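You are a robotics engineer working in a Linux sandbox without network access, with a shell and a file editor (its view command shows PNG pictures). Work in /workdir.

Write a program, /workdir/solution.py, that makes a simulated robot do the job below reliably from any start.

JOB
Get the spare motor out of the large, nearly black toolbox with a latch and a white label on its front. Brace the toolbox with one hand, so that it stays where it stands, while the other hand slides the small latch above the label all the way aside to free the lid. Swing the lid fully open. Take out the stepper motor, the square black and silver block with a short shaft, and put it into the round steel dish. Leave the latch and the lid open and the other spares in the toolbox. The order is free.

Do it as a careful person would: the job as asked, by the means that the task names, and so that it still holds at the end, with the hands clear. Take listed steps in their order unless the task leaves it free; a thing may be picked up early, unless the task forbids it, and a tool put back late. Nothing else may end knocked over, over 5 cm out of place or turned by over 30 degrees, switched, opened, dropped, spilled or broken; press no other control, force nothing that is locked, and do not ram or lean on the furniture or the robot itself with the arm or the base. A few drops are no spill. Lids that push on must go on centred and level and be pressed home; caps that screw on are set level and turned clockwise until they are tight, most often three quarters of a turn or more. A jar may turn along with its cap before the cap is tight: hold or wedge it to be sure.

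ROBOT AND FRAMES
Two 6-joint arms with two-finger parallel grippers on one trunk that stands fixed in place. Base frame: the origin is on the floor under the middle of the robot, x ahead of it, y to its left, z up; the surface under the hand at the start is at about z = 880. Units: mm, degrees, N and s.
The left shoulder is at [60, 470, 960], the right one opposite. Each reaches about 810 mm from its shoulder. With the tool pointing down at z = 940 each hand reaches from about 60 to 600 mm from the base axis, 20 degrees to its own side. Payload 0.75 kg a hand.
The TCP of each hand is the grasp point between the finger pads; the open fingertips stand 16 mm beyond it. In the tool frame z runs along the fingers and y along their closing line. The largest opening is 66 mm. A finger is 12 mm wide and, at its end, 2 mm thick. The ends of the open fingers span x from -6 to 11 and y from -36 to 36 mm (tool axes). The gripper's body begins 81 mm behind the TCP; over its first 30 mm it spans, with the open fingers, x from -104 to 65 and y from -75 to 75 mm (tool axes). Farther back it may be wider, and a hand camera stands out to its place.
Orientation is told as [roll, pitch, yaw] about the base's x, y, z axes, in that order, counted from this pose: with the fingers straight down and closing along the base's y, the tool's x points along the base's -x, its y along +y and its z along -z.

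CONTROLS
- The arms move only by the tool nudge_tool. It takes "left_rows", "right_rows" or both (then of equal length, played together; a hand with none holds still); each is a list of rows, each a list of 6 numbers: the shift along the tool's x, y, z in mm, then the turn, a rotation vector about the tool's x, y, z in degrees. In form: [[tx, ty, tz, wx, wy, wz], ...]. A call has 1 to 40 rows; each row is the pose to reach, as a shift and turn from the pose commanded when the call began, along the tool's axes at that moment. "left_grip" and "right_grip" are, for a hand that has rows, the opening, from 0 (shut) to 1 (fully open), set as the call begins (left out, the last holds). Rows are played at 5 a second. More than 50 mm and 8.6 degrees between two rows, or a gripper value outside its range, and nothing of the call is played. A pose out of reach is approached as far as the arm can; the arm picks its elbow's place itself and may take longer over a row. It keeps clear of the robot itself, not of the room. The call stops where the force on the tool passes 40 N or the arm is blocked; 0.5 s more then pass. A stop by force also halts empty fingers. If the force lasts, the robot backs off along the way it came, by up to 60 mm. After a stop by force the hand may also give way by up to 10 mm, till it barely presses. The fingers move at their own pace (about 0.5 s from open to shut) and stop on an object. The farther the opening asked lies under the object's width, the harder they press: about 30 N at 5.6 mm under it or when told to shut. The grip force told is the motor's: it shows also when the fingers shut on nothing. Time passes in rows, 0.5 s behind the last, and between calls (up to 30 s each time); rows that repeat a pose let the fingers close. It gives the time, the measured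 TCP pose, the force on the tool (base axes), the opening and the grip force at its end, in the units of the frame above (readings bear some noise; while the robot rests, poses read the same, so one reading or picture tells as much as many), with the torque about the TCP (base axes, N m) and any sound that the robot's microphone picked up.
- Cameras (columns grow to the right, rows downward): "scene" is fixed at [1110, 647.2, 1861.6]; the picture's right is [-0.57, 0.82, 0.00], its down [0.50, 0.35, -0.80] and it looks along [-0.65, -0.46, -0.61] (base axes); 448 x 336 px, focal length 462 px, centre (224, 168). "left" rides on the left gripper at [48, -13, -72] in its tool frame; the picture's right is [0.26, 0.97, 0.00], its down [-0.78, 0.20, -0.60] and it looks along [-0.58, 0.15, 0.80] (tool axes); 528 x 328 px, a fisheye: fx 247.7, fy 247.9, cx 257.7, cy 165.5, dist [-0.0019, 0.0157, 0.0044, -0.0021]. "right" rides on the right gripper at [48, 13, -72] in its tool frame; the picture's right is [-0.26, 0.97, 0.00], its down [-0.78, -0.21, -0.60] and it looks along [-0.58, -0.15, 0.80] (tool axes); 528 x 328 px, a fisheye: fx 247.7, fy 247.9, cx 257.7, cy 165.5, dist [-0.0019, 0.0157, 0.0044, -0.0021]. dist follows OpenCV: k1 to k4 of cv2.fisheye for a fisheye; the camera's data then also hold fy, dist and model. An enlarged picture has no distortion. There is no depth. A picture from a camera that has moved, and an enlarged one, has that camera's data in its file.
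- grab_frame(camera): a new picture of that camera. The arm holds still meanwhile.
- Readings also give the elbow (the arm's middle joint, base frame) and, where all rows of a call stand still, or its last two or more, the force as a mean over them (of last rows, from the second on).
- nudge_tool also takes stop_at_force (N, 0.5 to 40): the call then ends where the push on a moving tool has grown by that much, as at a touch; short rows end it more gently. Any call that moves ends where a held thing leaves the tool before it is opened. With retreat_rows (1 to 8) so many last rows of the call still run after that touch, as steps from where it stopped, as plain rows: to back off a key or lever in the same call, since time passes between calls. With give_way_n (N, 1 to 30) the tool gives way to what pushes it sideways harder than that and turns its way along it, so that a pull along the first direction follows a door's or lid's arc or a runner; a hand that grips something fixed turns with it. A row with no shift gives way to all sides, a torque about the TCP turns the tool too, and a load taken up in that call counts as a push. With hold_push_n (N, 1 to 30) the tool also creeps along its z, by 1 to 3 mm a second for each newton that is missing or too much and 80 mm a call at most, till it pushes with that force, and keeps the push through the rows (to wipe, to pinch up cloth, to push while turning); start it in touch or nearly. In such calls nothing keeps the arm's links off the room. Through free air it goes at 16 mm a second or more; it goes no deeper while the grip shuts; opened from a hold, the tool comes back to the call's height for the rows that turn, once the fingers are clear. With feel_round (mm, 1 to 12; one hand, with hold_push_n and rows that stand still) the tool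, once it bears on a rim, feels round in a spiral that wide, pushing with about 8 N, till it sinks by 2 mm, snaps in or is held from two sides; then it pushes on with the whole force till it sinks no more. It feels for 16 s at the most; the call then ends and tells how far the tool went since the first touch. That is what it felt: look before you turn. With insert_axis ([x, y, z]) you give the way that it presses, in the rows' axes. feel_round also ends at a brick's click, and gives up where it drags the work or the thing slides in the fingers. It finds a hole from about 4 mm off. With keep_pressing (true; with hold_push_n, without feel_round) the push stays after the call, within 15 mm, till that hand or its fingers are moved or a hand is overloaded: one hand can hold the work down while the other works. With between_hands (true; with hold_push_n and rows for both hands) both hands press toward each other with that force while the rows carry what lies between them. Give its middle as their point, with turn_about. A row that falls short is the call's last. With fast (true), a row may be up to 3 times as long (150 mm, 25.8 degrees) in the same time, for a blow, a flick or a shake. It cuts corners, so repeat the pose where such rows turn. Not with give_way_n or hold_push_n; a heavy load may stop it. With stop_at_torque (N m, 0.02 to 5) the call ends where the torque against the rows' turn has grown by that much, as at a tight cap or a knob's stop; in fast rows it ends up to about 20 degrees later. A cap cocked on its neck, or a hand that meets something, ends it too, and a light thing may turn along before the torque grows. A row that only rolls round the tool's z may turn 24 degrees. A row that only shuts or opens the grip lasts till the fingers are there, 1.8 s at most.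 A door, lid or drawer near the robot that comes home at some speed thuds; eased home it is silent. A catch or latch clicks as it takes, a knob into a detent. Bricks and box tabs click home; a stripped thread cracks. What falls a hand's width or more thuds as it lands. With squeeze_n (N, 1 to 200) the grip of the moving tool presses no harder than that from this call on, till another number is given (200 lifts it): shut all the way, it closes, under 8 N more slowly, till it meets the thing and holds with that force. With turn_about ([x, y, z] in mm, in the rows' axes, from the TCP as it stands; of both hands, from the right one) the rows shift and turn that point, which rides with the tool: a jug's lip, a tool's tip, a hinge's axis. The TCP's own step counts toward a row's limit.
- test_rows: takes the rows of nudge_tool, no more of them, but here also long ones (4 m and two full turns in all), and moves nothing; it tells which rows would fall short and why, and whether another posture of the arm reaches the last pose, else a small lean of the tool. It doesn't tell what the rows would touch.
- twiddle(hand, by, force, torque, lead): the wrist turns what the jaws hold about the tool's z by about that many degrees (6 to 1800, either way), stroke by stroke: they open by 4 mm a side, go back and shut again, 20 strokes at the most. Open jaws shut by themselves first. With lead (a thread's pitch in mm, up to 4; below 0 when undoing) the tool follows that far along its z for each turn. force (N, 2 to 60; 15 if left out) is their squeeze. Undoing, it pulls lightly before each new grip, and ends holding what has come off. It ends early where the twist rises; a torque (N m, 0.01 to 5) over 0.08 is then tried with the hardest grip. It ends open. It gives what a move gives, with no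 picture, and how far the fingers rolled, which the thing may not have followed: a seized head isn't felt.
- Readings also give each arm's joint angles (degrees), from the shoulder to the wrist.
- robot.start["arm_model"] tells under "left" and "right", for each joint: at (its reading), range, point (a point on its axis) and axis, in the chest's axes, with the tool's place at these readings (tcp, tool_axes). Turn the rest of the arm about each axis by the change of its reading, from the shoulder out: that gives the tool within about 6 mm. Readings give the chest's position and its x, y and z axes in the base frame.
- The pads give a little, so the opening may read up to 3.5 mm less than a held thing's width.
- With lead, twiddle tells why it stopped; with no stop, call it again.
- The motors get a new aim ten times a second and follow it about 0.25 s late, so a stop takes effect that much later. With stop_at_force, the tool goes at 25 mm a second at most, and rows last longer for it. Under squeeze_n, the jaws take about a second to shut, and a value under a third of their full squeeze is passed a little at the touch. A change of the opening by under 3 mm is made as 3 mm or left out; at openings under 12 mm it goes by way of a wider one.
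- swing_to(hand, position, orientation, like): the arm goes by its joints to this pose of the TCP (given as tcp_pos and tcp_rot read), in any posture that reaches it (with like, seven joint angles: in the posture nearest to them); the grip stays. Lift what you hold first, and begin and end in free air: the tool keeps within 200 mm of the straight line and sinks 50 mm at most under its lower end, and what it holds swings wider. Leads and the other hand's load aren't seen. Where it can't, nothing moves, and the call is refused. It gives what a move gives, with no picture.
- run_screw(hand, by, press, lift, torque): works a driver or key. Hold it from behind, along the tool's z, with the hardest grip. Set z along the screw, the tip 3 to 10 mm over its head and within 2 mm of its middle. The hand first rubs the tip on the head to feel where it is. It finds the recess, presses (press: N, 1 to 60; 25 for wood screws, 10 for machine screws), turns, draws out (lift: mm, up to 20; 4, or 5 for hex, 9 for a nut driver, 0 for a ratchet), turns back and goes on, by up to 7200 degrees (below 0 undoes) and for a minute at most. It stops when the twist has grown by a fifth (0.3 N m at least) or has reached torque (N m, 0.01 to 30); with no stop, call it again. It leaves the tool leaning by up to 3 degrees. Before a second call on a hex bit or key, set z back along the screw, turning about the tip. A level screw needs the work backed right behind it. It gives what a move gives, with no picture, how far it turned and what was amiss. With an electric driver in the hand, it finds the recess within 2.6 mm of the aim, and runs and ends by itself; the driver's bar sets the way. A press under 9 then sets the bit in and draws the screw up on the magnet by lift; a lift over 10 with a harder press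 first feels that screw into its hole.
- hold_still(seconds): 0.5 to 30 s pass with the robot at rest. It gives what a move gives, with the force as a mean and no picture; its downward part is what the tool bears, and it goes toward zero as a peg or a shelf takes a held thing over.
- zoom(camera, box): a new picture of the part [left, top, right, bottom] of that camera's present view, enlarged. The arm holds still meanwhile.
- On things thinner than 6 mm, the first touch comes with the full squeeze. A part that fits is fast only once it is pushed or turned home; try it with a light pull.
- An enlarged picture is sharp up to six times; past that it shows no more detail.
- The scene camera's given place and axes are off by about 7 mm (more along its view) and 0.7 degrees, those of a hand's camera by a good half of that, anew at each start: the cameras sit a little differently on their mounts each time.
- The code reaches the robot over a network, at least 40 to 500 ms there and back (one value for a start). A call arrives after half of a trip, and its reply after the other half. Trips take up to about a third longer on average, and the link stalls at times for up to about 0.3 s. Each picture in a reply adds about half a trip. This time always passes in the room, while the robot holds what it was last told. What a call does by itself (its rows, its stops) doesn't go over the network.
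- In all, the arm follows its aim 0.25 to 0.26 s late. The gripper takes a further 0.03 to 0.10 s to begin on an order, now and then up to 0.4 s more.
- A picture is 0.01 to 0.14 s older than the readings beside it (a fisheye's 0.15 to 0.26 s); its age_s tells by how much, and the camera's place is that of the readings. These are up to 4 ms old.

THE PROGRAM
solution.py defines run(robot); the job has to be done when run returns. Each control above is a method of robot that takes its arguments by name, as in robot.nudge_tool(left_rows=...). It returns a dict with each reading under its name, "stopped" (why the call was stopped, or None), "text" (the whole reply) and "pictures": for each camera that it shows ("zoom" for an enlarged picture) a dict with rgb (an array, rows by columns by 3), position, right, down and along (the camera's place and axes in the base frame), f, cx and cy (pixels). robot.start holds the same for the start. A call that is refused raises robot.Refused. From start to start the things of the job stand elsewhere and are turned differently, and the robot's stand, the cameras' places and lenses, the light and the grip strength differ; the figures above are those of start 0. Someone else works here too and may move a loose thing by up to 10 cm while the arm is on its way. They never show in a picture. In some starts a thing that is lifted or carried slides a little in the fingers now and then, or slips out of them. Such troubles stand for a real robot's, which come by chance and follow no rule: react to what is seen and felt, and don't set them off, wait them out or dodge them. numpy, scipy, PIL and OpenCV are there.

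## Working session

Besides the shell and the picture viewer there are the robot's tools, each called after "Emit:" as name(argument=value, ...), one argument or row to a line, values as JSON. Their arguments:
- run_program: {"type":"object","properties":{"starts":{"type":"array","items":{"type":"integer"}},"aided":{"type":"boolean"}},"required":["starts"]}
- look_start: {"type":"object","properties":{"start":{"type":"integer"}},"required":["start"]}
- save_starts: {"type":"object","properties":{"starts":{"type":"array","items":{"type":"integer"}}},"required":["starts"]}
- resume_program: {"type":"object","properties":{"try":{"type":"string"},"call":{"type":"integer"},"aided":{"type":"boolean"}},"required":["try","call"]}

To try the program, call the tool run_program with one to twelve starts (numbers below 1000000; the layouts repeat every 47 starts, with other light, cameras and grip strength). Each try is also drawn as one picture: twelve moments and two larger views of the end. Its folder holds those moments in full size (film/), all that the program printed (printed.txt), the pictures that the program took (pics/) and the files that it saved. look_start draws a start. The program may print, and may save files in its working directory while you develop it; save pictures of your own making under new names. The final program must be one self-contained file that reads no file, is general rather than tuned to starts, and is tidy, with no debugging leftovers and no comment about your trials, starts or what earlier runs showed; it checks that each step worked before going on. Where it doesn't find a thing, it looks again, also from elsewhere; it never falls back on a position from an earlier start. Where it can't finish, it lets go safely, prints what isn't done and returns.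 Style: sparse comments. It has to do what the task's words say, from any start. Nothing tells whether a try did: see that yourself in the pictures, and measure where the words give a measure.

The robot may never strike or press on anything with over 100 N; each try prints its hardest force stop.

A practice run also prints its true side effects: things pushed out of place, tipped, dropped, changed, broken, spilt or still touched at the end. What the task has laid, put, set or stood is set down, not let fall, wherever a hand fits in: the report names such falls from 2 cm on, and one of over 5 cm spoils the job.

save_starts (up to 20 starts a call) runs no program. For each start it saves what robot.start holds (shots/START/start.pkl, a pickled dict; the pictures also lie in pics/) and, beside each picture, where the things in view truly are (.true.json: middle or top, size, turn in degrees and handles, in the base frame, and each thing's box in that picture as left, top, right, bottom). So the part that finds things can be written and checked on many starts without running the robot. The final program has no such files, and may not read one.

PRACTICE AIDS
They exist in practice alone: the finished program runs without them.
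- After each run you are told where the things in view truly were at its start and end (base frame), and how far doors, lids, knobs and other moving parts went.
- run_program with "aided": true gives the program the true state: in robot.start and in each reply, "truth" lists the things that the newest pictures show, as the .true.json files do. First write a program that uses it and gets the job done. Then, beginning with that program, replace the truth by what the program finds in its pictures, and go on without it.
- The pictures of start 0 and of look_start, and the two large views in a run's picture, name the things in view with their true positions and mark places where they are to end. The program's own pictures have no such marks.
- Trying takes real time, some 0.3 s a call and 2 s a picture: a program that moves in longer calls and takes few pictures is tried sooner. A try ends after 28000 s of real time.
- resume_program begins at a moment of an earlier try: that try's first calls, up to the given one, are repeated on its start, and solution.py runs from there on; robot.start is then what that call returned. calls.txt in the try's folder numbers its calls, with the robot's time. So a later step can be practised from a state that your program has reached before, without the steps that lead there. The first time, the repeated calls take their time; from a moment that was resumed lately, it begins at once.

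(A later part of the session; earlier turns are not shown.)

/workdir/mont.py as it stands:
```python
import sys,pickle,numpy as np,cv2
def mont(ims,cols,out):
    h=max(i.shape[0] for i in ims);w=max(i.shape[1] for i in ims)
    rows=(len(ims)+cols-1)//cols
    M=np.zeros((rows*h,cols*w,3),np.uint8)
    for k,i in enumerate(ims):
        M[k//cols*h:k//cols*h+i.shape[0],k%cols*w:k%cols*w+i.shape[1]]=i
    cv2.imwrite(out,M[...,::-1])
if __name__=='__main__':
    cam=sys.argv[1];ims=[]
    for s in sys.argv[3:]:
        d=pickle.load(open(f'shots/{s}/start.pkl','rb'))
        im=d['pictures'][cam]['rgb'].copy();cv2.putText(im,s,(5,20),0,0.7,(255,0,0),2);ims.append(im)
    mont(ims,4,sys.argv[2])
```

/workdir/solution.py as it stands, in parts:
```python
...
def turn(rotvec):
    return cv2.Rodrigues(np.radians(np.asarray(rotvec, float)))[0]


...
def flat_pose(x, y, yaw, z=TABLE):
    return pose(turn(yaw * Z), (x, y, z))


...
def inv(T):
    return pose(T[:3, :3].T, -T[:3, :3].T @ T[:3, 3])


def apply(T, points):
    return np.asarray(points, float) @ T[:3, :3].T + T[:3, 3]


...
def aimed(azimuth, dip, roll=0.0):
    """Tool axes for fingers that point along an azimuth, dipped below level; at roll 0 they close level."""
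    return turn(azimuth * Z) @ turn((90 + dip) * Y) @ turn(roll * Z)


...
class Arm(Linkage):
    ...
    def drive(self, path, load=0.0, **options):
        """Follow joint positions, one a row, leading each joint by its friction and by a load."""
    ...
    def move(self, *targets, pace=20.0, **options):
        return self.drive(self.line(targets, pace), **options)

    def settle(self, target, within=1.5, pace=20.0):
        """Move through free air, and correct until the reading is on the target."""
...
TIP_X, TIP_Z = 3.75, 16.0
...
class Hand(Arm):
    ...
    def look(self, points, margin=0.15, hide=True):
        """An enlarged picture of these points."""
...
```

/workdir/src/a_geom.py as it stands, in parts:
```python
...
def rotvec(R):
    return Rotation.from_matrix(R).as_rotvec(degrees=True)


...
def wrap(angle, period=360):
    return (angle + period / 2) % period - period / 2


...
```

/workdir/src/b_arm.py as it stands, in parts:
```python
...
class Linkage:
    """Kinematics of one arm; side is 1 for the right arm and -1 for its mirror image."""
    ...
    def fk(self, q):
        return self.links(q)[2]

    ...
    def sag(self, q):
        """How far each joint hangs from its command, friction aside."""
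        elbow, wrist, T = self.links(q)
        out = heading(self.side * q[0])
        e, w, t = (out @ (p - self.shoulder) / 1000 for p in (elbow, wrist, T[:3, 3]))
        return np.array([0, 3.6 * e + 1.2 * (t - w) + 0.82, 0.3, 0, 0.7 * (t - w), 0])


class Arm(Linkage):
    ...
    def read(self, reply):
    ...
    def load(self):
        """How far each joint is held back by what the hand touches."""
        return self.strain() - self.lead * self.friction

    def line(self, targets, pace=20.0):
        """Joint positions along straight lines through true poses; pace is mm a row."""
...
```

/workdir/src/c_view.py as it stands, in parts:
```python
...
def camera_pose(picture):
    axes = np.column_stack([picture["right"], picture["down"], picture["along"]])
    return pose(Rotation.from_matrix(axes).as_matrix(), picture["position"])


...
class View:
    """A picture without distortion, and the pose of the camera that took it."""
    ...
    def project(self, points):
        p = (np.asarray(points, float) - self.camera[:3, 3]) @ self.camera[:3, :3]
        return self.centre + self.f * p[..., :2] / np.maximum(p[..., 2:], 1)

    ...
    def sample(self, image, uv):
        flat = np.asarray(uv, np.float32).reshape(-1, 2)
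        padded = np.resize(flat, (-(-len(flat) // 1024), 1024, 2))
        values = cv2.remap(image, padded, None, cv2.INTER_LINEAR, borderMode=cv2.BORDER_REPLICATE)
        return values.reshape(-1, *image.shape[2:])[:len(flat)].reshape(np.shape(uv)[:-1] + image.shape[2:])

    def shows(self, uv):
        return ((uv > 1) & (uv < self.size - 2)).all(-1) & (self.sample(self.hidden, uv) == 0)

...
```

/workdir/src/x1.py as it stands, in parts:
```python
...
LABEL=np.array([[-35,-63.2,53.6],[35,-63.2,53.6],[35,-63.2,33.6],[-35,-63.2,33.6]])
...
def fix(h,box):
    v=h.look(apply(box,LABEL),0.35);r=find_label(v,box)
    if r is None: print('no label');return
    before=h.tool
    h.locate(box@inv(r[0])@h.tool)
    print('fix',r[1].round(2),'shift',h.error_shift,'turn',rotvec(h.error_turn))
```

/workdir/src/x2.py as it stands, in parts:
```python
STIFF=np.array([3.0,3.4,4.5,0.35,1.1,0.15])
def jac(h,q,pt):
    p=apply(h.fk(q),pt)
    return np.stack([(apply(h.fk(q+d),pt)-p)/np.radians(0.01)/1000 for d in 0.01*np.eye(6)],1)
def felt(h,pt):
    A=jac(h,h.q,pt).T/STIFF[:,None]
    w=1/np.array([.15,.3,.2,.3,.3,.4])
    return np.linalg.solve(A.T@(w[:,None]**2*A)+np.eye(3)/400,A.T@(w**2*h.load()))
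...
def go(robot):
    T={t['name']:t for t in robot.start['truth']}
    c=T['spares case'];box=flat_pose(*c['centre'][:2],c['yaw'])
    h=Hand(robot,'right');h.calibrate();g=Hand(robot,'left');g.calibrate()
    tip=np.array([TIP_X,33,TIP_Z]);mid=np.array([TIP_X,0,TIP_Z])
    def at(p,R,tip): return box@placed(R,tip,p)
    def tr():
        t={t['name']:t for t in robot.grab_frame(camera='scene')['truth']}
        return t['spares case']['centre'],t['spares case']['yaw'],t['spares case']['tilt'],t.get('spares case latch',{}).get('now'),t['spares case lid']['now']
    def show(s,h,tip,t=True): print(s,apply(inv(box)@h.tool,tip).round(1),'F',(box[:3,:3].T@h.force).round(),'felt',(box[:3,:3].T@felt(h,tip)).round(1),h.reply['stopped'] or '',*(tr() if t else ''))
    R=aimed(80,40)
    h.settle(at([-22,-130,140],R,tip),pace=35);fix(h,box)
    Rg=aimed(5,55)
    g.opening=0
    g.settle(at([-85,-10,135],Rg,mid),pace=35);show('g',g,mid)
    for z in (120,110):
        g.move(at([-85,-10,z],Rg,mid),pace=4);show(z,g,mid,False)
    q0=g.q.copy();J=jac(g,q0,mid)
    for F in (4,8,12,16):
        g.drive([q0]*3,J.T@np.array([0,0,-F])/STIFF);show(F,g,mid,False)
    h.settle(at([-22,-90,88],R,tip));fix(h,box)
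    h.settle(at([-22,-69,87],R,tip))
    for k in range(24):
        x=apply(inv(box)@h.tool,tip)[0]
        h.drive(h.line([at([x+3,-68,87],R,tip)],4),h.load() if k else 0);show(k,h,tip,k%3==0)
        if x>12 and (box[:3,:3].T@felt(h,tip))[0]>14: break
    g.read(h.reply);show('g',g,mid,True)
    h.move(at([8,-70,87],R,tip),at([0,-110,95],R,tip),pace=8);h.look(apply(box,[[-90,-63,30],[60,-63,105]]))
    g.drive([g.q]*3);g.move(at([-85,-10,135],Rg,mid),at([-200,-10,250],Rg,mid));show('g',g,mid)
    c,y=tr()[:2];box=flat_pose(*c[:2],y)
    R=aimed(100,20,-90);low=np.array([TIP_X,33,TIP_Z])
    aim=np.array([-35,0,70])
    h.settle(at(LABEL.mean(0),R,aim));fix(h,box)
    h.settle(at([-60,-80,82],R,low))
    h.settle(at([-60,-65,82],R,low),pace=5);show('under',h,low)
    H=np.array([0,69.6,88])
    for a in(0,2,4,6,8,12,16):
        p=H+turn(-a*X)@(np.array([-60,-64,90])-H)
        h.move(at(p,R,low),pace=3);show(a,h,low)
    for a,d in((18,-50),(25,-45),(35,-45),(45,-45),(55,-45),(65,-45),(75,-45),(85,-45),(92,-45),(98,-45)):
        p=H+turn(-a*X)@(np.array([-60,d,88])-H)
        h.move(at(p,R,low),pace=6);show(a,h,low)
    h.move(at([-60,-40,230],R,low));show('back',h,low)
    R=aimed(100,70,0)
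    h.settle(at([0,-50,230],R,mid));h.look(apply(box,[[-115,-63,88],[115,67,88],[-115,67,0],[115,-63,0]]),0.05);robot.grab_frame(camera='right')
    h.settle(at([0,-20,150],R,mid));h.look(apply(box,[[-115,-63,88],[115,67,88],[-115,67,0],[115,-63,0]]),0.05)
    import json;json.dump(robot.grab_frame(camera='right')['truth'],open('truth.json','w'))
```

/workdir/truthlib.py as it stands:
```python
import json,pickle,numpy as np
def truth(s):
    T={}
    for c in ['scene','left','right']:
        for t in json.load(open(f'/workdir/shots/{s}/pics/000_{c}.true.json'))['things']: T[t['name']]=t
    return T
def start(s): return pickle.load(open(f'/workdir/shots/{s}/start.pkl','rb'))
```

View /workdir/v/a.png

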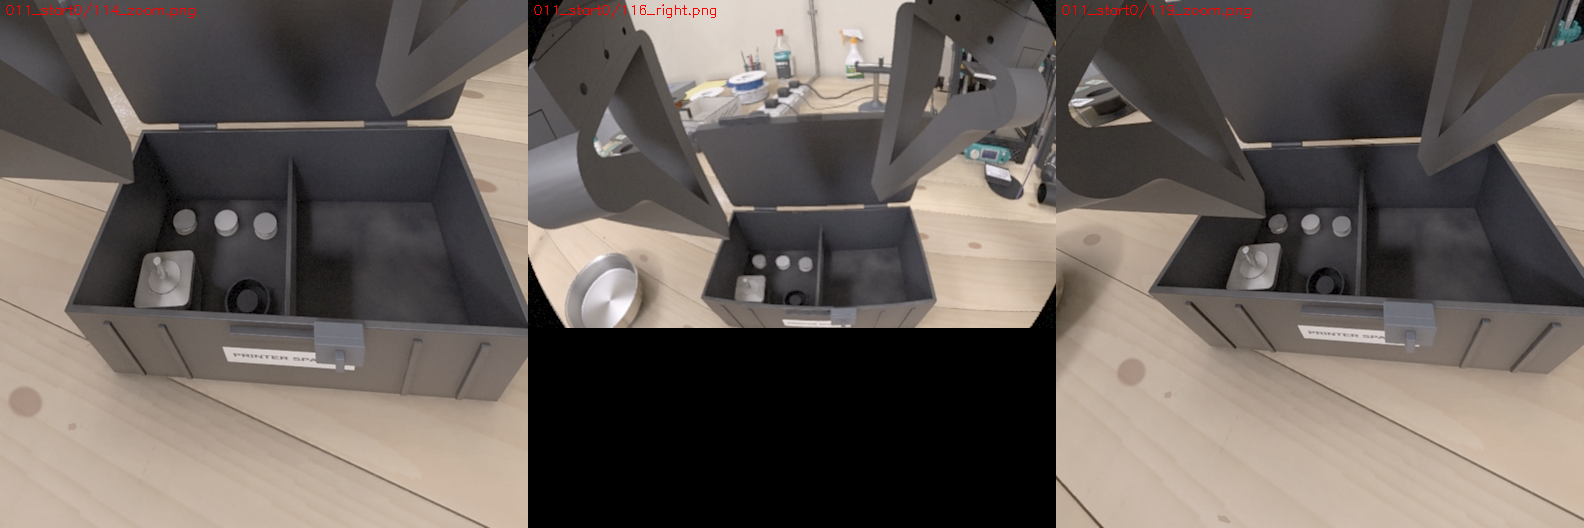

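```bash
cd /workdir && cat > kfit.py <<'E'
import sys,pickle
exec(''.join(open(f'/workdir/src/{n}').read() for n in('a_geom.py','b_arm.py')))
import numpy as np
from mont import mont
W=400
ims=[np.full((W,W,3),255,np.uint8) for _ in range(6)]
for f in sys.argv[1:]:
  for name,q,aim,lead,F,T,st in pickle.load(open(f,'rb')):
    if aim is None or st: continue
    k=Linkage(1 if name=='right' else -1);P=k.fk(q)
    J=np.stack([np.r_[(k.fk(q+d)-P)[:3,3]/1000,np.radians(rotvec(k.fk(q+d)[:3,:3]@P[:3,:3].T))]/np.radians(.01) for d in .01*np.eye(6)],1)
    tau=-J.T@np.r_[F,T];s=wrap(aim-q)+k.sag(q)
    for i,(sx,sy) in enumerate([(2.5,10),(5,20),(2.5,12),(2.5,1),(2.5,3),(2.5,.5)]):
        cv2.circle(ims[i],(int(W/2+s[i]/sx*W/2),int(W/2-tau[i]/sy*W/2)),2,(255,0,0) if name=='right' else (0,0,255),-1)
for i,(sx,sy) in enumerate([(2.5,10),(5,20),(2.5,12),(2.5,1),(2.5,3),(2.5,.5)]):
    cv2.line(ims[i],(0,W//2),(W,W//2),(0,0,0));cv2.line(ims[i],(W//2,0),(W//2,W),(0,0,0));cv2.putText(ims[i],f'j{i} +-{sx}deg +-{sy}Nm',(5,15),0,.5,(0,0,0));cv2.rectangle(ims[i],(0,0),(W-1,W-1),(0,0,0))
mont(ims,3,'v/a.png')
E
python3 kfit.py runs/011_start0/log.pkl
```

```text
(no output)
```

View /workdir/v/a.png

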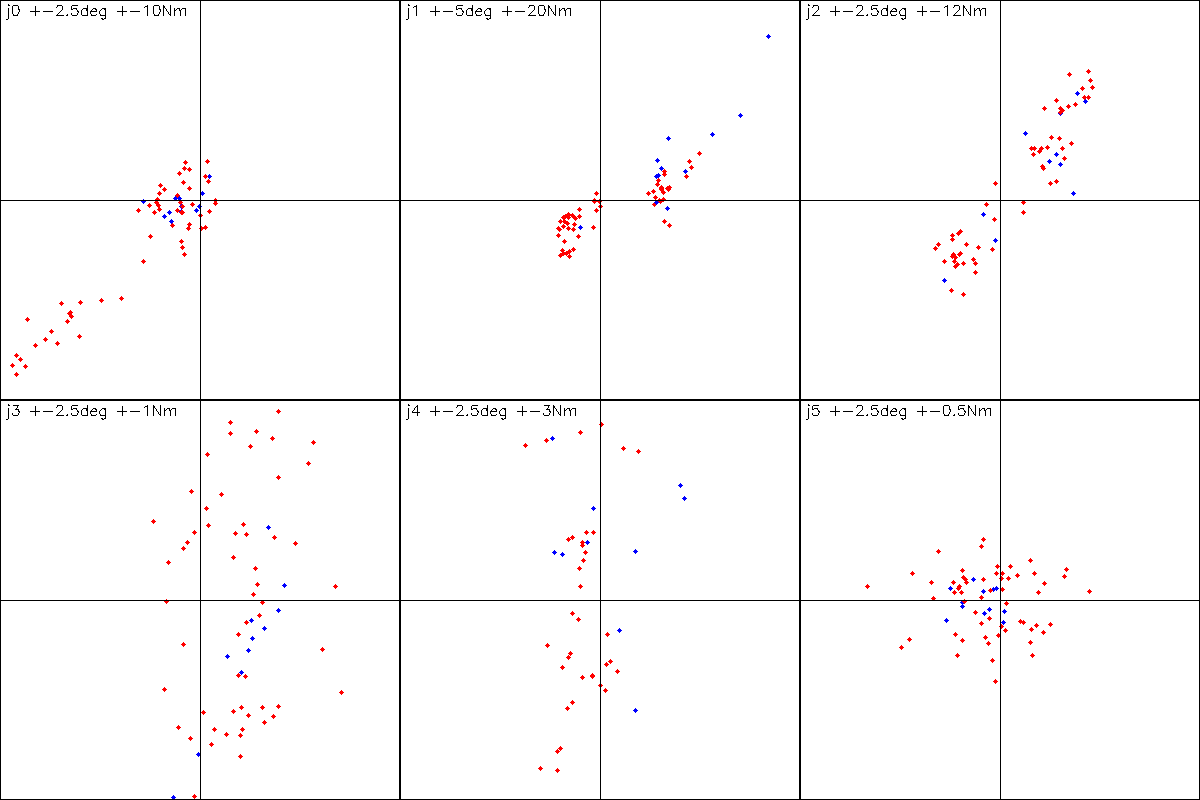

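```bash
cd /workdir && python3 - <<'E'
s=open('src/x2.py').read()
s=s[:s.index("    Rg=aimed(5,55)")]
s=s.replace("STIFF=np.array([3.0,3.4,4.5,0.35,1.1,0.15])","STIFF=np.array([2.7,3.4,4.2,0.5,1.1,0.15])")
s+='''    Rg=aimed(5,55)
    g.opening=0
    P=np.array([-75,-35,105])
    g.settle(at(P+30*Z,Rg,mid),pace=35);show('g',g,mid)
    for z in (15,5):
        g.move(at(P+z*Z,Rg,mid),pace=4);show(z,g,mid,False)
    q0=g.q.copy();J=jac(g,q0,mid);ex=box[:3,0]
    for F in (8,16):
        g.drive([q0]*3,J.T@np.array([0,0,-F])/STIFF);show(F,g,mid,False)
    h.settle(at([-22,-90,88],R,tip));fix(h,box)
    h.settle(at([-22,-68,87],R,tip))
    cf=0
    for k in range(14):
        p=apply(inv(box)@h.tool,tip);F=felt(h,tip)@ex
        if p[0]>12 and F>11: break
        if abs(min(6,0.7*F)-cf)>1.5:
            cf=min(6,0.7*F);g.drive([q0]*2,J.T@(-16*Z-cf*ex)/STIFF);show('   g',g,mid,False)
        to=p+np.clip(np.array([99,-68,87])-p,-2,2)
        h.drive(h.line([at(to,R,tip)],4),jac(h,h.q,tip).T@ex*(max(F,0)+1)/STIFF);show(k,h,tip,True)
    h.move(at([8,-70,87],R,tip),at([0,-110,95],R,tip),pace=8);h.look(apply(box,[[-90,-63,30],[60,-63,105]]))
    g.drive([g.q]*3);g.move(at([-85,-10,135],Rg,mid),at([-200,-10,250],Rg,mid));show('g',g,mid)
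    c,y=tr()[:2];box=flat_pose(*c[:2],y)
    R=aimed(100,20,-90);low=np.array([TIP_X,33,TIP_Z])
    aim=np.array([-35,0,70])
    h.settle(at(LABEL.mean(0),R,aim));fix(h,box)
    h.settle(at([-60,-80,82],R,low))
    h.settle(at([-60,-65,82],R,low),pace=5);show('under',h,low)
    H=np.array([0,69.6,88])
    def arc(a,y,z): return at(H+turn(-a*X)@(np.array([-60,y,z])-H),R,low)
    h.move(*[arc(a,-64.5,90) for a in range(0,21,2)],pace=3);show(20,h,low)
    h.move(arc(20,-64.5,78),pace=3);show('drop',h,low)
    robot.hold_still(seconds=3);show('wait',h,low)
    h.move(arc(20,-110,78));h.look(apply(box,[[-90,-63,60],[60,-63,155]]));robot.grab_frame(camera='right')
    h.move(arc(20,-45,78),pace=5);show('in',h,low)
    for a in range(30,101,10):
        h.move(*[arc(b,-45,88) for b in(a-5,a)],pace=5);show(a,h,low)
    for a in(104,108):
        h.move(arc(a,-45,88),pace=5);show(a,h,low)
    h.move(arc(90,-45,88));h.move(at([-60,-60,230],R,low));show('back',h,low)
    R=aimed(100,60,0)
    h.settle(at([0,-50,200],R,mid));h.look(apply(box,[[-115,69,88],[115,69,88],[-115,80,230],[115,80,230]]),0.05)
    h.settle(at([-60,-10,130],aimed(100,100,0),mid));h.look(apply(box,[[-115,-63,0],[0,67,0],[-115,67,0],[0,-63,0]]),0.25)
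'''
open('src/x2.py','w').write(s)
E
cat src/[a-d]_*.py src/x1.py src/x2.py > solution.py
```

```text
(no output)
```

Emit:
run_program(
  starts=[0],
  aided=true,
)

```text
start 0: the program crashed; ended at 117 s after 104 calls; force stops 0; side effects: none; picture: runs/012_start0/film.png
truly, at the start (base frame, mm): spares case middle [454.0, -78.0, 924.0], turned -74.0 degrees; spares case latch middle [386.0, -98.0, 965.0], slid to 0.0 (shut 0.0, open 26.0); spares case lid middle [456.0, -77.0, 977.0], turned to -0.0 degrees (shut 0.0, open 96.0); steel parts dish middle [320.0, 214.0, 901.0], turned -56.0 degrees; glass wash jar middle [540.0, 520.0, 925.0], turned -90.0 degrees; frame corner middle [551.0, 289.0, 889.0], turned -90.0 degrees; wire brush middle [540.0, 740.0, 900.0], turned -87.0 degrees
truly, at the end (base frame, mm): spares case middle [458.0, -77.0, 924.0], turned -74.0 degrees; spares case latch middle [391.0, -99.0, 965.0], slid to 3.6 (shut 0.0, open 26.0); spares case lid middle [461.0, -76.0, 978.0], turned to 0.1 degrees (shut 0.0, open 96.0); steel parts dish middle [320.0, 214.0, 901.0], turned -56.0 degrees; frame corner middle [551.0, 289.0, 889.0], turned -90.0 degrees; blue test cube middle [722.0, -2.0, 890.0], turned -90.0 degrees; white test cube middle [738.0, 40.0, 890.0], turned -65.0 degrees; orange test cube middle [725.0, 85.0, 890.0], turned -40.0 degrees; braided cable middle [784.0, -167.0, 931.0]; power bank middle [782.0, -152.0, 904.0], turned -90.0 degrees
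truly, parts that move: spares case latch slides from 0 (shut) to 26 (open) mm: 0 at the start, 0 to 3.6 on the way, 3.6 at the end; spares case lid turns from 0 (shut) to 96 (open) degrees: -0 at the start, -0 to 0.1 on the way, 0.1 at the end; frame corner screw turns from 0 (shut) to 1440 (open) degrees: -0 at the start, -0 to -0 on the way, -0 at the end
urn [-0.34 -0.19 -0.56]
under [-59.2 -64.8  82.6] F [  9. -10.   1.] felt [-0.1  0.1 -0.4]  [453.0, -79.0, 924.0] -73.0 0 3.6 -0.0
20 [-60.2 -56.3 135.7] F [-2. -0. -8.] felt [-0.   0.4  0.2]  [458.0, -77.0, 924.0] -74.0 0 3.6 0.1
drop [-59.7 -59.8 124.5] F [0. 1. 6.] felt [ 1.7 -2.6  0.1]  [458.0, -77.0, 924.0] -74.0 0 3.6 0.1
wait [-59.7 -59.8 124.5] F [0. 1. 6.] felt [ 1.7 -2.6  0.1]  [458.0, -77.0, 924.0] -74.0 0 3.6 0.1
in [-61.2 -42.3 119.1] F [  9. -11.  -1.] felt [-1.   2.7 -0.8]  [458.0, -77.0, 924.0] -74.0 0 3.6 0.1
30 [-60.2 -30.4 145.4] F [-1.  0. -6.] felt [-0.2  1.  -0.3]  [458.0, -77.0, 924.0] -74.0 0 3.6 0.1
40 [-60.5 -19.4 162.1] F [ 10. -11.  -2.] felt [ 1.6 -1.4 -0.3]  [458.0, -77.0, 924.0] -74.0 0 3.6 0.1
50 [-60.5  -5.1 177.8] F [ 10. -11.  -3.] felt [ 0.1  0.6 -0.7]  [458.0, -77.0, 924.0] -74.0 0 3.6 0.1
60 [-61.1  12.6 188.7] F [  9. -12.  -4.] felt [ 0.5 -0.5 -0.1]  [458.0, -77.0, 924.0] -74.0 0 3.6 0.1
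70 [-61.3  30.1 197.2] F [ 10. -13.  -3.] felt [-0.4  1.4 -0.2]  [458.0, -77.0, 924.0] -74.0 0 3.6 0.1
80 [-60.5  49.5 203.4] F [ 10. -15.  -4.] felt [ 0.6 -0.6 -0.8]  [458.0, -77.0, 924.0] -74.0 0 3.6 0.1
90 [-60.9  69.3 206.1] F [ 11. -14.  -4.] felt [ 0.1  0.7 -1. ]  [458.0, -77.0, 924.0] -74.0 0 3.6 0.1
100 [-60.   88.4 205.3] F [ 11. -15.  -3.] felt [-0.7  2.1 -1. ]  [458.0, -77.0, 924.0] -74.0 0 3.6 0.1
104 [-60.2  96.5 202.5] F [ 10. -16.  -3.] felt [-0.5  1.6 -0.7]  [458.0, -77.0, 924.0] -74.0 0 3.6 0.1
108 [-60.7 103.7 201.1] F [ 11. -16.  -2.] felt [-0.4  1.9 -1.5]  [458.0, -77.0, 924.0] -74.0 0 3.6 0.1
back [-60.6 -60.3 230.1] F [-12.  12.   2.] felt [ 1.3 -1.  -0.9]  [458.0, -77.0, 924.0] -74.0 0 3.6 0.1
Traceback (most recent call last):
  File "solution.py", line 483, in run
    try: go(robot)
         ~~^^^^^^^
  File "solution.py", line 539, in go
    h.settle(at([-60,-10,130],aimed(100,100,0),mid));h.look(apply(box,[[-115,-63,0],[0,67,0],[-115,67,0],[0,-63,0]]),0.25)
    ~~~~~~~~^^^^^^^^^^^^^^^^^^^^^^^^^^^^^^^^^^^^^^^^
  File "solution.py", line 241, in settle
    before, path = self.q, self.line([target], pace)
                           ~~~~~~~~~^^^^^^^^^^^^^^^^
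  File "solution.py", line 230, in line
    raise Failed(f"the {self.name} hand cannot reach")
<run_path>.Failed: the right hand cannot reach
```

```bash
cd /workdir && sed -n 3,32p runs/012_start0/printed.txt | sed 's/, 924.0//; s/  */ /g'
```

```text
fix 1.0 shift [ 0.32 -3.91 -3.84] turn [-0.52 0.94 -0.28]
g [-75. -34.7 138.8] F [-3. -2. 3.] felt [ 0.9 0.1 -1.3] [454.0, -78.0] -74.0 0 0.0 -0.0
15 [-74.7 -34.1 124.1] F [2. 1. 6.] felt [ 0.9 -0.1 -1.6] 
5 [-73.2 -33.1 114.8] F [5. 3. 9.] felt [-0.3 -0.6 -1.8] 
8 [-73.1 -32.9 114.6] F [-2. -1. 12.] felt [-0.4 -0.2 -7.8] 
16 [-73.3 -32.9 114.4] F [ 9. 2. 19.] felt [ -0.5 -0.2 -15.6] 
fix 1.0 shift [ 0.68 -4.51 -3.25] turn [-0.56 0.67 -0.69]
0 [-18.4 -67.9 87.1] F [-12. 9. -2.] felt [ 0.7 -0.1 -0.3] [454.0, -78.0] -74.0 0 -0.0 -0.0
1 [-13.7 -67.8 87.6] F [-13. 8. -1.] felt [-0. 1.3 -1.4] [454.0, -78.0] -74.0 0 0.0 -0.0
2 [-11.9 -67.7 87.4] F [-15. 10. -2.] felt [ 0.8 0.8 -1.1] [454.0, -77.0] -74.0 0 0.0 -0.0
3 [-12. -68.2 87.4] F [-17. 13. -3.] felt [ 3.1 -0.5 -1. ] [454.0, -77.0] -74.0 0 0.0 -0.0
 g [-75.3 -33.7 114.5] F [-3. -5. 13.] felt [ 1.7 1.1 -16.8] 
4 [-12. -68.8 87.6] F [-16. 11. -6.] felt [ 5.1 0.3 -1.2] [453.0, -77.0] -74.0 0 0.1 -0.0
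5 [-11.4 -69. 87.5] F [-10. 4. -10.] felt [ 5.7 2.4 -0.9] [453.0, -78.0] -74.0 0 0.1 -0.0
 g [-75.1 -34.4 114.5] F [-8. -7. 14.] felt [ 0.6 1.6 -16.9] 
6 [-11. -69.2 87.7] F [-21. 10. -3.] felt [ 6.2 3.4 -2. ] [453.0, -78.0] -74.0 0 0.2 -0.0
7 [-10.9 -69.2 87.7] F [-23. 10. -3.] felt [ 6.8 3.2 -2.3] [453.0, -78.0] -74.0 0 0.3 -0.0
8 [-10.8 -69.5 87.6] F [-24. 12. -4.] felt [ 7.8 2.8 -2.2] [453.0, -78.0] -74.0 0 0.3 -0.0
9 [-10.4 -69.7 87.6] F [-25. 10. -5.] felt [ 8.4 3.2 -1.8] [453.0, -78.0] -74.0 0 0.3 -0.0
 g [-74.7 -34.8 114.3] F [ 5. -3. 21.] felt [ -1.1 1.8 -17. ] 
10 [-10.3 -69.7 87.8] F [-27. 12. 1.] felt [ 9.2 3.1 -2.1] [453.0, -79.0] -73.0 0 0.4 -0.0
11 [-10.1 -69.7 87.8] F [-21. 6. 3.] felt [10.2 2.6 -2.1] [453.0, -79.0] -73.0 0 0.4 -0.0
12 [ -9.9 -69.6 87.8] F [-14. -2. 4.] felt [11.4 2.4 -2.3] [453.0, -79.0] -73.0 0 0.5 -0.0
13 [ -9.9 -69.5 87.8] F [-8. -8. -1.] felt [12.1 3. -1.6] [453.0, -79.0] -73.0 0 0.5 -0.0
g [-198.7 -10.2 253.2] F [ 2. 1. -8.] felt [ 1.1 0.5 -1.8] [453.0, -79.0] -73.0 0 3.6 -0.0
fix 1.0 shift [ 5.43 -6.31 -1.56] turn [-0.34 -0.19 -0.56]
under [-59.2 -64.8 82.6] F [ 9. -10. 1.] felt [-0.1 0.1 -0.4] [453.0, -79.0] -73.0 0 3.6 -0.0
20 [-60.2 -56.3 135.7] F [-2. -0. -8.] felt [-0. 0.4 0.2] [458.0, -77.0] -74.0 0 3.6 0.1
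drop [-59.7 -59.8 124.5] F [0. 1. 6.] felt [ 1.7 -2.6 0.1] [458.0, -77.0] -74.0 0 3.6 0.1
wait [-59.7 -59.8 124.5] F [0. 1. 6.] felt [ 1.7 -2.6 0.1] [458.0, -77.0] -74.0 0 3.6 0.1
```

```bash
cd /workdir && grep -n zoom runs/011_start0/calls.txt | cut -c1-100; ls runs/011_start0/pics/*zoom.png runs/012_start0/pics/*zoom.png
```

```text
1:1 0.2 s zoom
2:2 0.6 s zoom
6:6 6.0 s zoom
21:21 25.6 s zoom
57:57 56.7 s zoom
64:64 67.7 s zoom
107:107 113.1 s zoom
111:111 116.8 s zoom
runs/011_start0/pics/001_zoom.png
runs/011_start0/pics/002_zoom.png
runs/011_start0/pics/007_zoom.png
runs/011_start0/pics/025_zoom.png
runs/011_start0/pics/061_zoom.png
runs/011_start0/pics/070_zoom.png
runs/011_start0/pics/114_zoom.png
runs/011_start0/pics/119_zoom.png
runs/012_start0/pics/001_zoom.png
runs/012_start0/pics/002_zoom.png
runs/012_start0/pics/008_zoom.png
runs/012_start0/pics/022_zoom.png
runs/012_start0/pics/059_zoom.png
runs/012_start0/pics/069_zoom.png
runs/012_start0/pics/084_zoom.png
runs/012_start0/pics/113_zoom.png
```

```bash
cd /workdir && python3 - <<'E'
import cv2,numpy as np
from mont import mont
ims=[]
for f in ['011_start0/pics/061','011_start0/pics/070','012_start0/pics/059','012_start0/pics/069']:
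    im=cv2.imread(f'runs/{f}_zoom.png')[::-1,::-1,::-1].astype(np.float32)
    im=np.clip(im/90,0,1)**0.8*255
    ims.append(cv2.resize(im.astype(np.uint8),None,fx=1.4,fy=1.4,interpolation=cv2.INTER_CUBIC))
mont(ims,2,'v/a.png')
E
```

```text
(no output)
```

View /workdir/v/a.png

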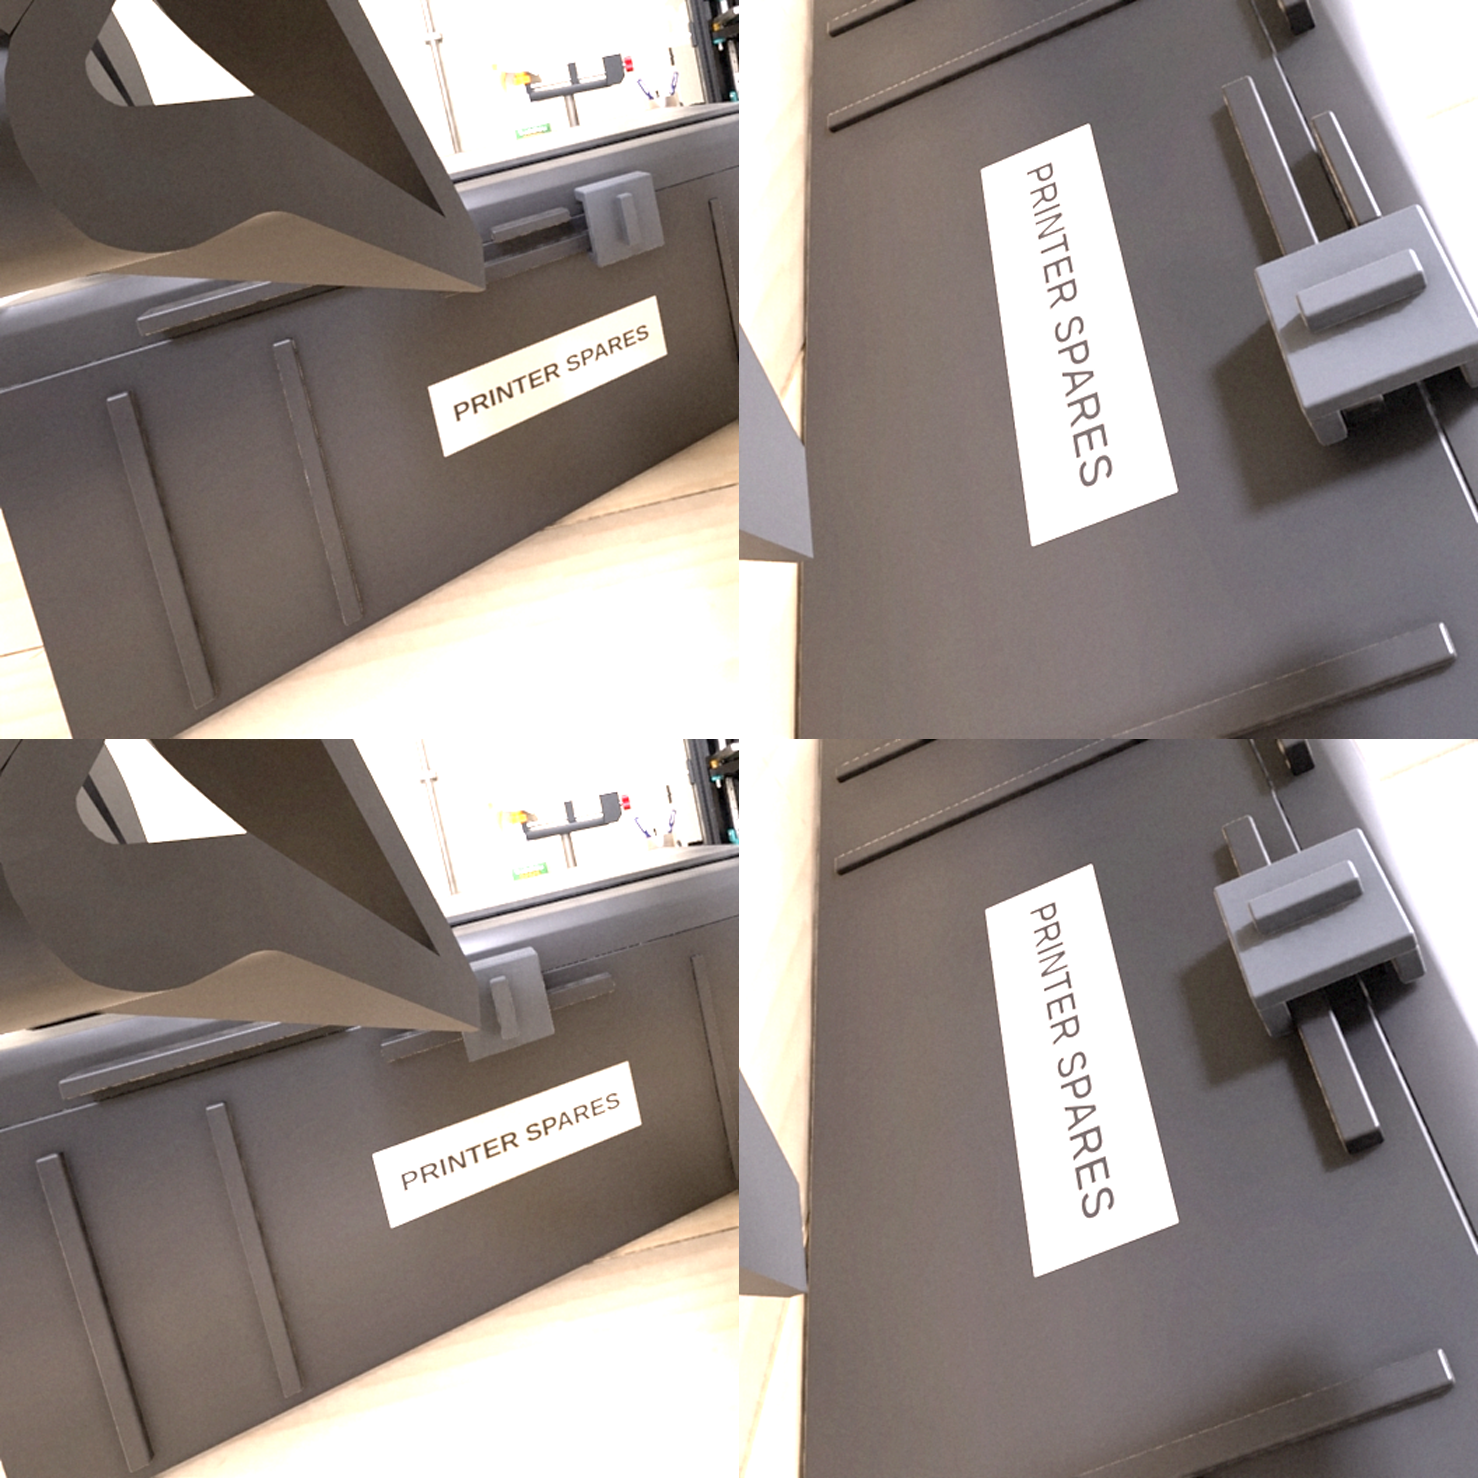

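```bash
cd /workdir && python3 - <<'E'
s=open('src/x2.py').read()
s=s.replace("tip=np.array([TIP_X,33,TIP_Z]);mid","tip=np.array([-1.3,33,TIP_Z]);mid")
s=s.replace("[-22,-68,87]","[-22,-68,79]").replace("[99,-68,87]","[99,-68,79]").replace("[-22,-90,88]","[-22,-90,80]").replace("at([8,-70,87],R,tip),at([0,-110,95],R,tip)","at([8,-70,79],R,tip),at([0,-110,85],R,tip)").replace("range(14)","range(18)")
s=s.replace("aimed(100,100,0)","aimed(120,90,0)")
open('src/x2.py','w').write(s)
E
cat src/[a-d]_*.py src/x1.py src/x2.py > solution.py
```

```text
(no output)
```

Emit:
run_program(
  starts=[0],
  aided=true,
)

```text
start 0: the program crashed; ended at 118 s after 107 calls; force stops 0; side effects: none; picture: runs/013_start0/film.png
truly, at the start (base frame, mm): spares case middle [454.0, -78.0, 924.0], turned -74.0 degrees; spares case latch middle [386.0, -98.0, 965.0], slid to 0.0 (shut 0.0, open 26.0); spares case lid middle [456.0, -77.0, 977.0], turned to -0.0 degrees (shut 0.0, open 96.0); steel parts dish middle [320.0, 214.0, 901.0], turned -56.0 degrees; glass wash jar middle [540.0, 520.0, 925.0], turned -90.0 degrees; frame corner middle [551.0, 289.0, 889.0], turned -90.0 degrees; wire brush middle [540.0, 740.0, 900.0], turned -87.0 degrees
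truly, at the end (base frame, mm): spares case middle [466.0, -68.0, 924.0], turned -80.0 degrees; spares case latch middle [400.0, -105.0, 965.0], slid to 26.0 (shut 0.0, open 26.0); spares case lid middle [551.0, -53.0, 1034.0], turned to 96.0 degrees (shut 0.0, open 96.0); stepper motor middle [431.0, 11.0, 912.0], turned -74.0 degrees; steel parts dish middle [320.0, 214.0, 901.0], turned -56.0 degrees; small blower housing middle [440.0, -41.0, 888.0], turned -88.0 degrees; belt idler middle [499.0, -39.0, 887.0], turned -80.0 degrees; belt idler middle [495.0, -7.0, 887.0], turned -80.0 degrees; belt idler middle [489.0, 28.0, 887.0], turned -80.0 degrees; frame corner middle [551.0, 289.0, 889.0], turned -90.0 degrees; blue test cube middle [722.0, -2.0, 890.0], turned -90.0 degrees; white test cube middle [738.0, 40.0, 890.0], turned -65.0 degrees; orange test cube middle [725.0, 85.0, 890.0], turned -40.0 degrees; braided cable middle [784.0, -167.0, 931.0]; power bank middle [782.0, -152.0, 904.0], turned -90.0 degrees
truly, parts that move: spares case latch slides from 0 (shut) to 26 (open) mm: 0 at the start, 0 to 26 on the way, 26 at the end; spares case lid turns from 0 (shut) to 96 (open) degrees: -0 at the start, -0 to 96 on the way, 96 at the end; frame corner screw turns from 0 (shut) to 1440 (open) degrees: -0 at the start, -0 to -0 on the way, -0 at the end

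under [-60.4 -65.3  82.9] F [ 9. -8.  1.] felt [-1.1  1.5 -0.6]  [454.0, -78.0, 924.0] -74.0 0 26.0 -0.0
20 [-60.9 -56.7 132.5] F [-1. -1. -9.] felt [-1.2  2.3  0.7]  [454.0, -78.0, 924.0] -74.0 0 26.0 18.4
drop [-60.8 -60.3 123.7] F [0. 2. 5.] felt [ 2.9 -3.   0.1]  [454.0, -78.0, 924.0] -74.0 0 26.0 18.7
wait [-60.8 -60.3 123.7] F [0. 2. 5.] felt [ 2.9 -3.   0.1]  [454.0, -78.0, 924.0] -74.0 0 26.0 18.7
in [-61.2 -42.6 118.1] F [  9. -11.  -0.] felt [ 0.7  0.  -0.4]  [454.0, -78.0, 924.0] -74.0 0 26.0 18.7
30 [-62.4 -31.7 141.4] F [-3. -2. -9.] felt [0.7 0.6 0.8]  [454.0, -78.0, 924.0] -74.0 0 26.0 28.3
40 [-62.1 -20.7 159.3] F [ 10. -12.  -2.] felt [ 2.5 -1.4 -0.2]  [454.0, -78.0, 924.0] -74.0 0 26.0 38.6
50 [-62.8  -6.4 173.6] F [ 11. -12.  -3.] felt [ 1.8 -0.3 -0.2]  [454.0, -78.0, 924.0] -74.0 0 26.0 48.8
60 [-62.5   9.8 186.4] F [ 12. -13.  -3.] felt [ 0.6  1.3 -0.4]  [454.0, -78.0, 924.0] -74.0 0 26.0 59.4
70 [-62.7  29.7 196.1] F [ 10. -14.  -4.] felt [ 0.8  0.  -0.3]  [454.0, -78.0, 924.0] -74.0 0 26.0 69.8
80 [-63.1  48.6 201.5] F [ 11. -15.  -4.] felt [ 2.  -1.5 -0.8]  [454.0, -78.0, 924.0] -74.0 0 26.0 79.6
90 [-62.4  68.4 204.5] F [ 11. -15.  -3.] felt [ 1.  -0.2 -0.8]  [454.0, -78.0, 924.0] -74.0 0 26.0 89.5
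100 [-63.4  86.7 203.9] F [ 11. -17.  -3.] felt [ 0.3  2.1 -1. ]  [456.0, -75.0, 924.0] -75.0 0 26.0 96.0
104 [-63.   94.1 202.7] F [ 12. -16.  -4.] felt [-0.6  3.8 -0.9]  [461.0, -72.0, 924.0] -78.0 0 26.0 96.0
108 [-63.7 102.6 199.6] F [ 11. -18.  -3.] felt [ 0.1  2.3 -0.8]  [466.0, -68.0, 924.0] -80.0 0 26.0 96.0
back [-62.5 -59.8 228.8] F [-12.  12.   2.] felt [ 2.6 -3.   0. ]  [466.0, -68.0, 924.0] -80.0 0 26.0 96.0
Traceback (most recent call last):
  File "solution.py", line 483, in run
    try: go(robot)
         ~~^^^^^^^
  File "solution.py", line 539, in go
    h.settle(at([-60,-10,130],aimed(120,90,0),mid));h.look(apply(box,[[-115,-63,0],[0,67,0],[-115,67,0],[0,-63,0]]),0.25)
    ~~~~~~~~^^^^^^^^^^^^^^^^^^^^^^^^^^^^^^^^^^^^^^^
  File "solution.py", line 241, in settle
    before, path = self.q, self.line([target], pace)
                           ~~~~~~~~~^^^^^^^^^^^^^^^^
  File "solution.py", line 230, in line
    raise Failed(f"the {self.name} hand cannot reach")
<run_path>.Failed: the right hand cannot reach
```

```bash
cd /workdir && sed -n 3,34p runs/013_start0/printed.txt | sed 's/, 924.0//; s/  */ /g'
```

```text
fix 1.0 shift [ 0.17 -3.41 -3.93] turn [-0.59 0.92 -0.42]
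g [-75.6 -35.4 135.2] F [3. 2. 6.] felt [ 0.4 -0. 0.2] [454.0, -78.0] -74.0 0 0.0 -0.0
15 [-75.5 -34.5 120.2] F [2. 1. 6.] felt [ 0.2 -0.2 0. ] 
5 [-74.5 -33.8 114.8] F [ 7. 3. 14.] felt [ 0.9 -0.1 -2. ] 
8 [-74.6 -33.8 114.7] F [-0. -2. 12.] felt [ 0.3 0.1 -7.9] 
16 [-74.8 -33.7 114.5] F [25. 8. 29.] felt [ -0.5 -0.2 -15.4] 
fix 1.0 shift [ 1.11 -4.4 -3.27] turn [-0.48 0.58 -0.6 ]
0 [-17.8 -68.2 78.3] F [-12. 9. -2.] felt [ 1. -0.8 0.2] [454.0, -78.0] -74.0 0 0.0 -0.0
1 [-12. -68.1 78.4] F [-13. 8. -3.] felt [ 0.2 0.7 -0.3] [454.0, -78.0] -74.0 0 0.0 -0.0
2 [-11.1 -68.7 78.4] F [-16. 11. -4.] felt [ 2.3 -1.3 1.2] [454.0, -77.0] -74.0 0 0.0 -0.0
 g [-77.4 -34.4 114.5] F [-8. -6. 13.] felt [ 2.9 1.3 -16.7] 
3 [-10.9 -68.9 78.5] F [-18. 11. -5.] felt [ 4.6 -0.9 0.8] [453.0, -77.0] -74.0 0 0.1 -0.0
 g [-77.3 -34.6 114.4] F [-9. -7. 15.] felt [ 2.1 1.6 -16.9] 
4 [ -9.1 -69. 78.8] F [ -6. -0. -11.] felt [ 5. 2.2 -0.7] [453.0, -77.0] -74.0 0 2.9 -0.0
5 [ -8. -68.8 79.3] F [-22. 10. -3.] felt [ 5.6 2.2 -2. ] [453.0, -77.0] -74.0 0 3.2 -0.0
6 [ -7.3 -68.9 79.4] F [-22. 9. -2.] felt [ 6.5 2.1 -2. ] [454.0, -77.0] -74.0 0 3.8 -0.0
7 [ -4. -68.8 79.2] F [-17. 8. -4.] felt [ 6.7 1. -0.9] [454.0, -78.0] -74.0 0 7.3 -0.0
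8 [ -0.1 -68.8 79. ] F [-22. 10. -2.] felt [ 5.8 2.9 -1.6] [454.0, -78.0] -74.0 0 10.9 -0.0
9 [ 2.5 -68.8 79.3] F [-21. 10. -1.] felt [ 5.4 3.1 -2.1] [454.0, -78.0] -74.0 0 13.4 -0.0
10 [ 4.4 -69. 79.3] F [-22. 11. -3.] felt [ 5.4 3.2 -2.1] [454.0, -78.0] -74.0 0 15.2 -0.0
11 [ 6.6 -68.6 79.3] F [-22. 11. -4.] felt [ 5.2 3. -2. ] [454.0, -78.0] -74.0 0 17.1 -0.0
12 [ 8.5 -68.8 79.2] F [-22. 11. -4.] felt [ 5.3 2.9 -2. ] [454.0, -78.0] -74.0 0 19.0 -0.0
13 [ 10.5 -68.6 79.5] F [-22. 11. -2.] felt [ 5.1 3.5 -2.2] [454.0, -78.0] -74.0 0 21.7 -0.0
14 [ 12.5 -68.6 79.1] F [-22. 11. -4.] felt [ 5. 3.2 -2.1] [454.0, -78.0] -74.0 0 23.0 -0.0
15 [ 14.3 -69. 79.2] F [-22. 11. -4.] felt [ 4.8 3.9 -2.5] [454.0, -78.0] -74.0 0 24.8 -0.0
16 [ 15.3 -68.9 79.4] F [-22. 12. -3.] felt [ 5.3 2.8 -1.8] [454.0, -78.0] -74.0 0 25.8 -0.0
17 [ 15.7 -68.9 79.3] F [-23. 14. -3.] felt [ 6.9 0.9 -0.6] [454.0, -78.0] -74.0 0 26.0 -0.0
g [-200.4 -10.1 250.9] F [ 1. 0. -8.] felt [ 0.2 0. -0.2] [454.0, -78.0] -74.0 0 26.0 -0.0
fix 1.0 shift [ 5.02 -4.84 -1.55] turn [-0.46 -0.1 -1.24]
under [-60.4 -65.3 82.9] F [ 9. -8. 1.] felt [-1.1 1.5 -0.6] [454.0, -78.0] -74.0 0 26.0 -0.0
20 [-60.9 -56.7 132.5] F [-1. -1. -9.] felt [-1.2 2.3 0.7] [454.0, -78.0] -74.0 0 26.0 18.4
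drop [-60.8 -60.3 123.7] F [0. 2. 5.] felt [ 2.9 -3. 0.1] [454.0, -78.0] -74.0 0 26.0 18.7
```

```bash
cd /workdir && cat > top.py <<'E'
import sys
exec(''.join(open(f'/workdir/src/{n}').read() for n in('a_geom.py','b_arm.py','c_view.py')))
from truthlib import *
from mont import mont
ims=[]
for s in map(int,sys.argv[1:]):
    p=start(s)['pictures']['scene'];v=View(p,camera_pose(p))
    xs,ys=np.meshgrid(np.arange(900,-300,-3.),np.arange(600,-600,-3.),indexing='ij')
    uv=v.project(np.stack([xs,ys,0*xs+880],-1));im=(v.sample(v.rgb,uv)*v.shows(uv)[...,None]).astype(np.uint8).copy()
    for x in range(-200,900,100):
        cv2.line(im,(0,(900-x)//3),(8 if x%200 else 400,(900-x)//3),(0,255,255),1);cv2.putText(im,str(x),(0,(900-x)//3),0,.35,(255,0,0))
    cv2.line(im,(200,0),(200,400),(0,255,255),1);cv2.putText(im,str(s),(350,390),0,.7,(255,0,0),2);ims.append(im)
mont(ims,4,'v/a.png')
E
python3 top.py 0 19 12 20 43 46 38 41; python3 - <<'E'
import sys;sys.path.insert(0,'/workdir')
from truthlib import *
for s in(0,19,43,46,38,41):
    T=truth(s);print(s,{k:v['centre'] for k,v in T.items() if k in('glass wash jar','frame corner','power bank')},[(t.get('handles'),t.get('pivot')) for k,t in T.items() if 'door' in k])
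E
```

```text
0 {'glass wash jar': [540.0, 520.0, 925.0], 'frame corner': [551.0, 289.0, 889.0]} []
19 {'glass wash jar': [540.0, 570.0, 925.0], 'frame corner': [551.0, 328.0, 889.0]} []
43 {'glass wash jar': [540.0, 520.0, 925.0], 'frame corner': [551.0, 228.0, 889.0]} []
46 {'glass wash jar': [590.0, 470.0, 925.0], 'frame corner': [644.0, 300.0, 889.0]} []
38 {'glass wash jar': [540.0, 470.0, 925.0], 'frame corner': [506.0, 300.0, 889.0]} []
41 {'frame corner': [481.0, 350.0, 889.0]} []
```

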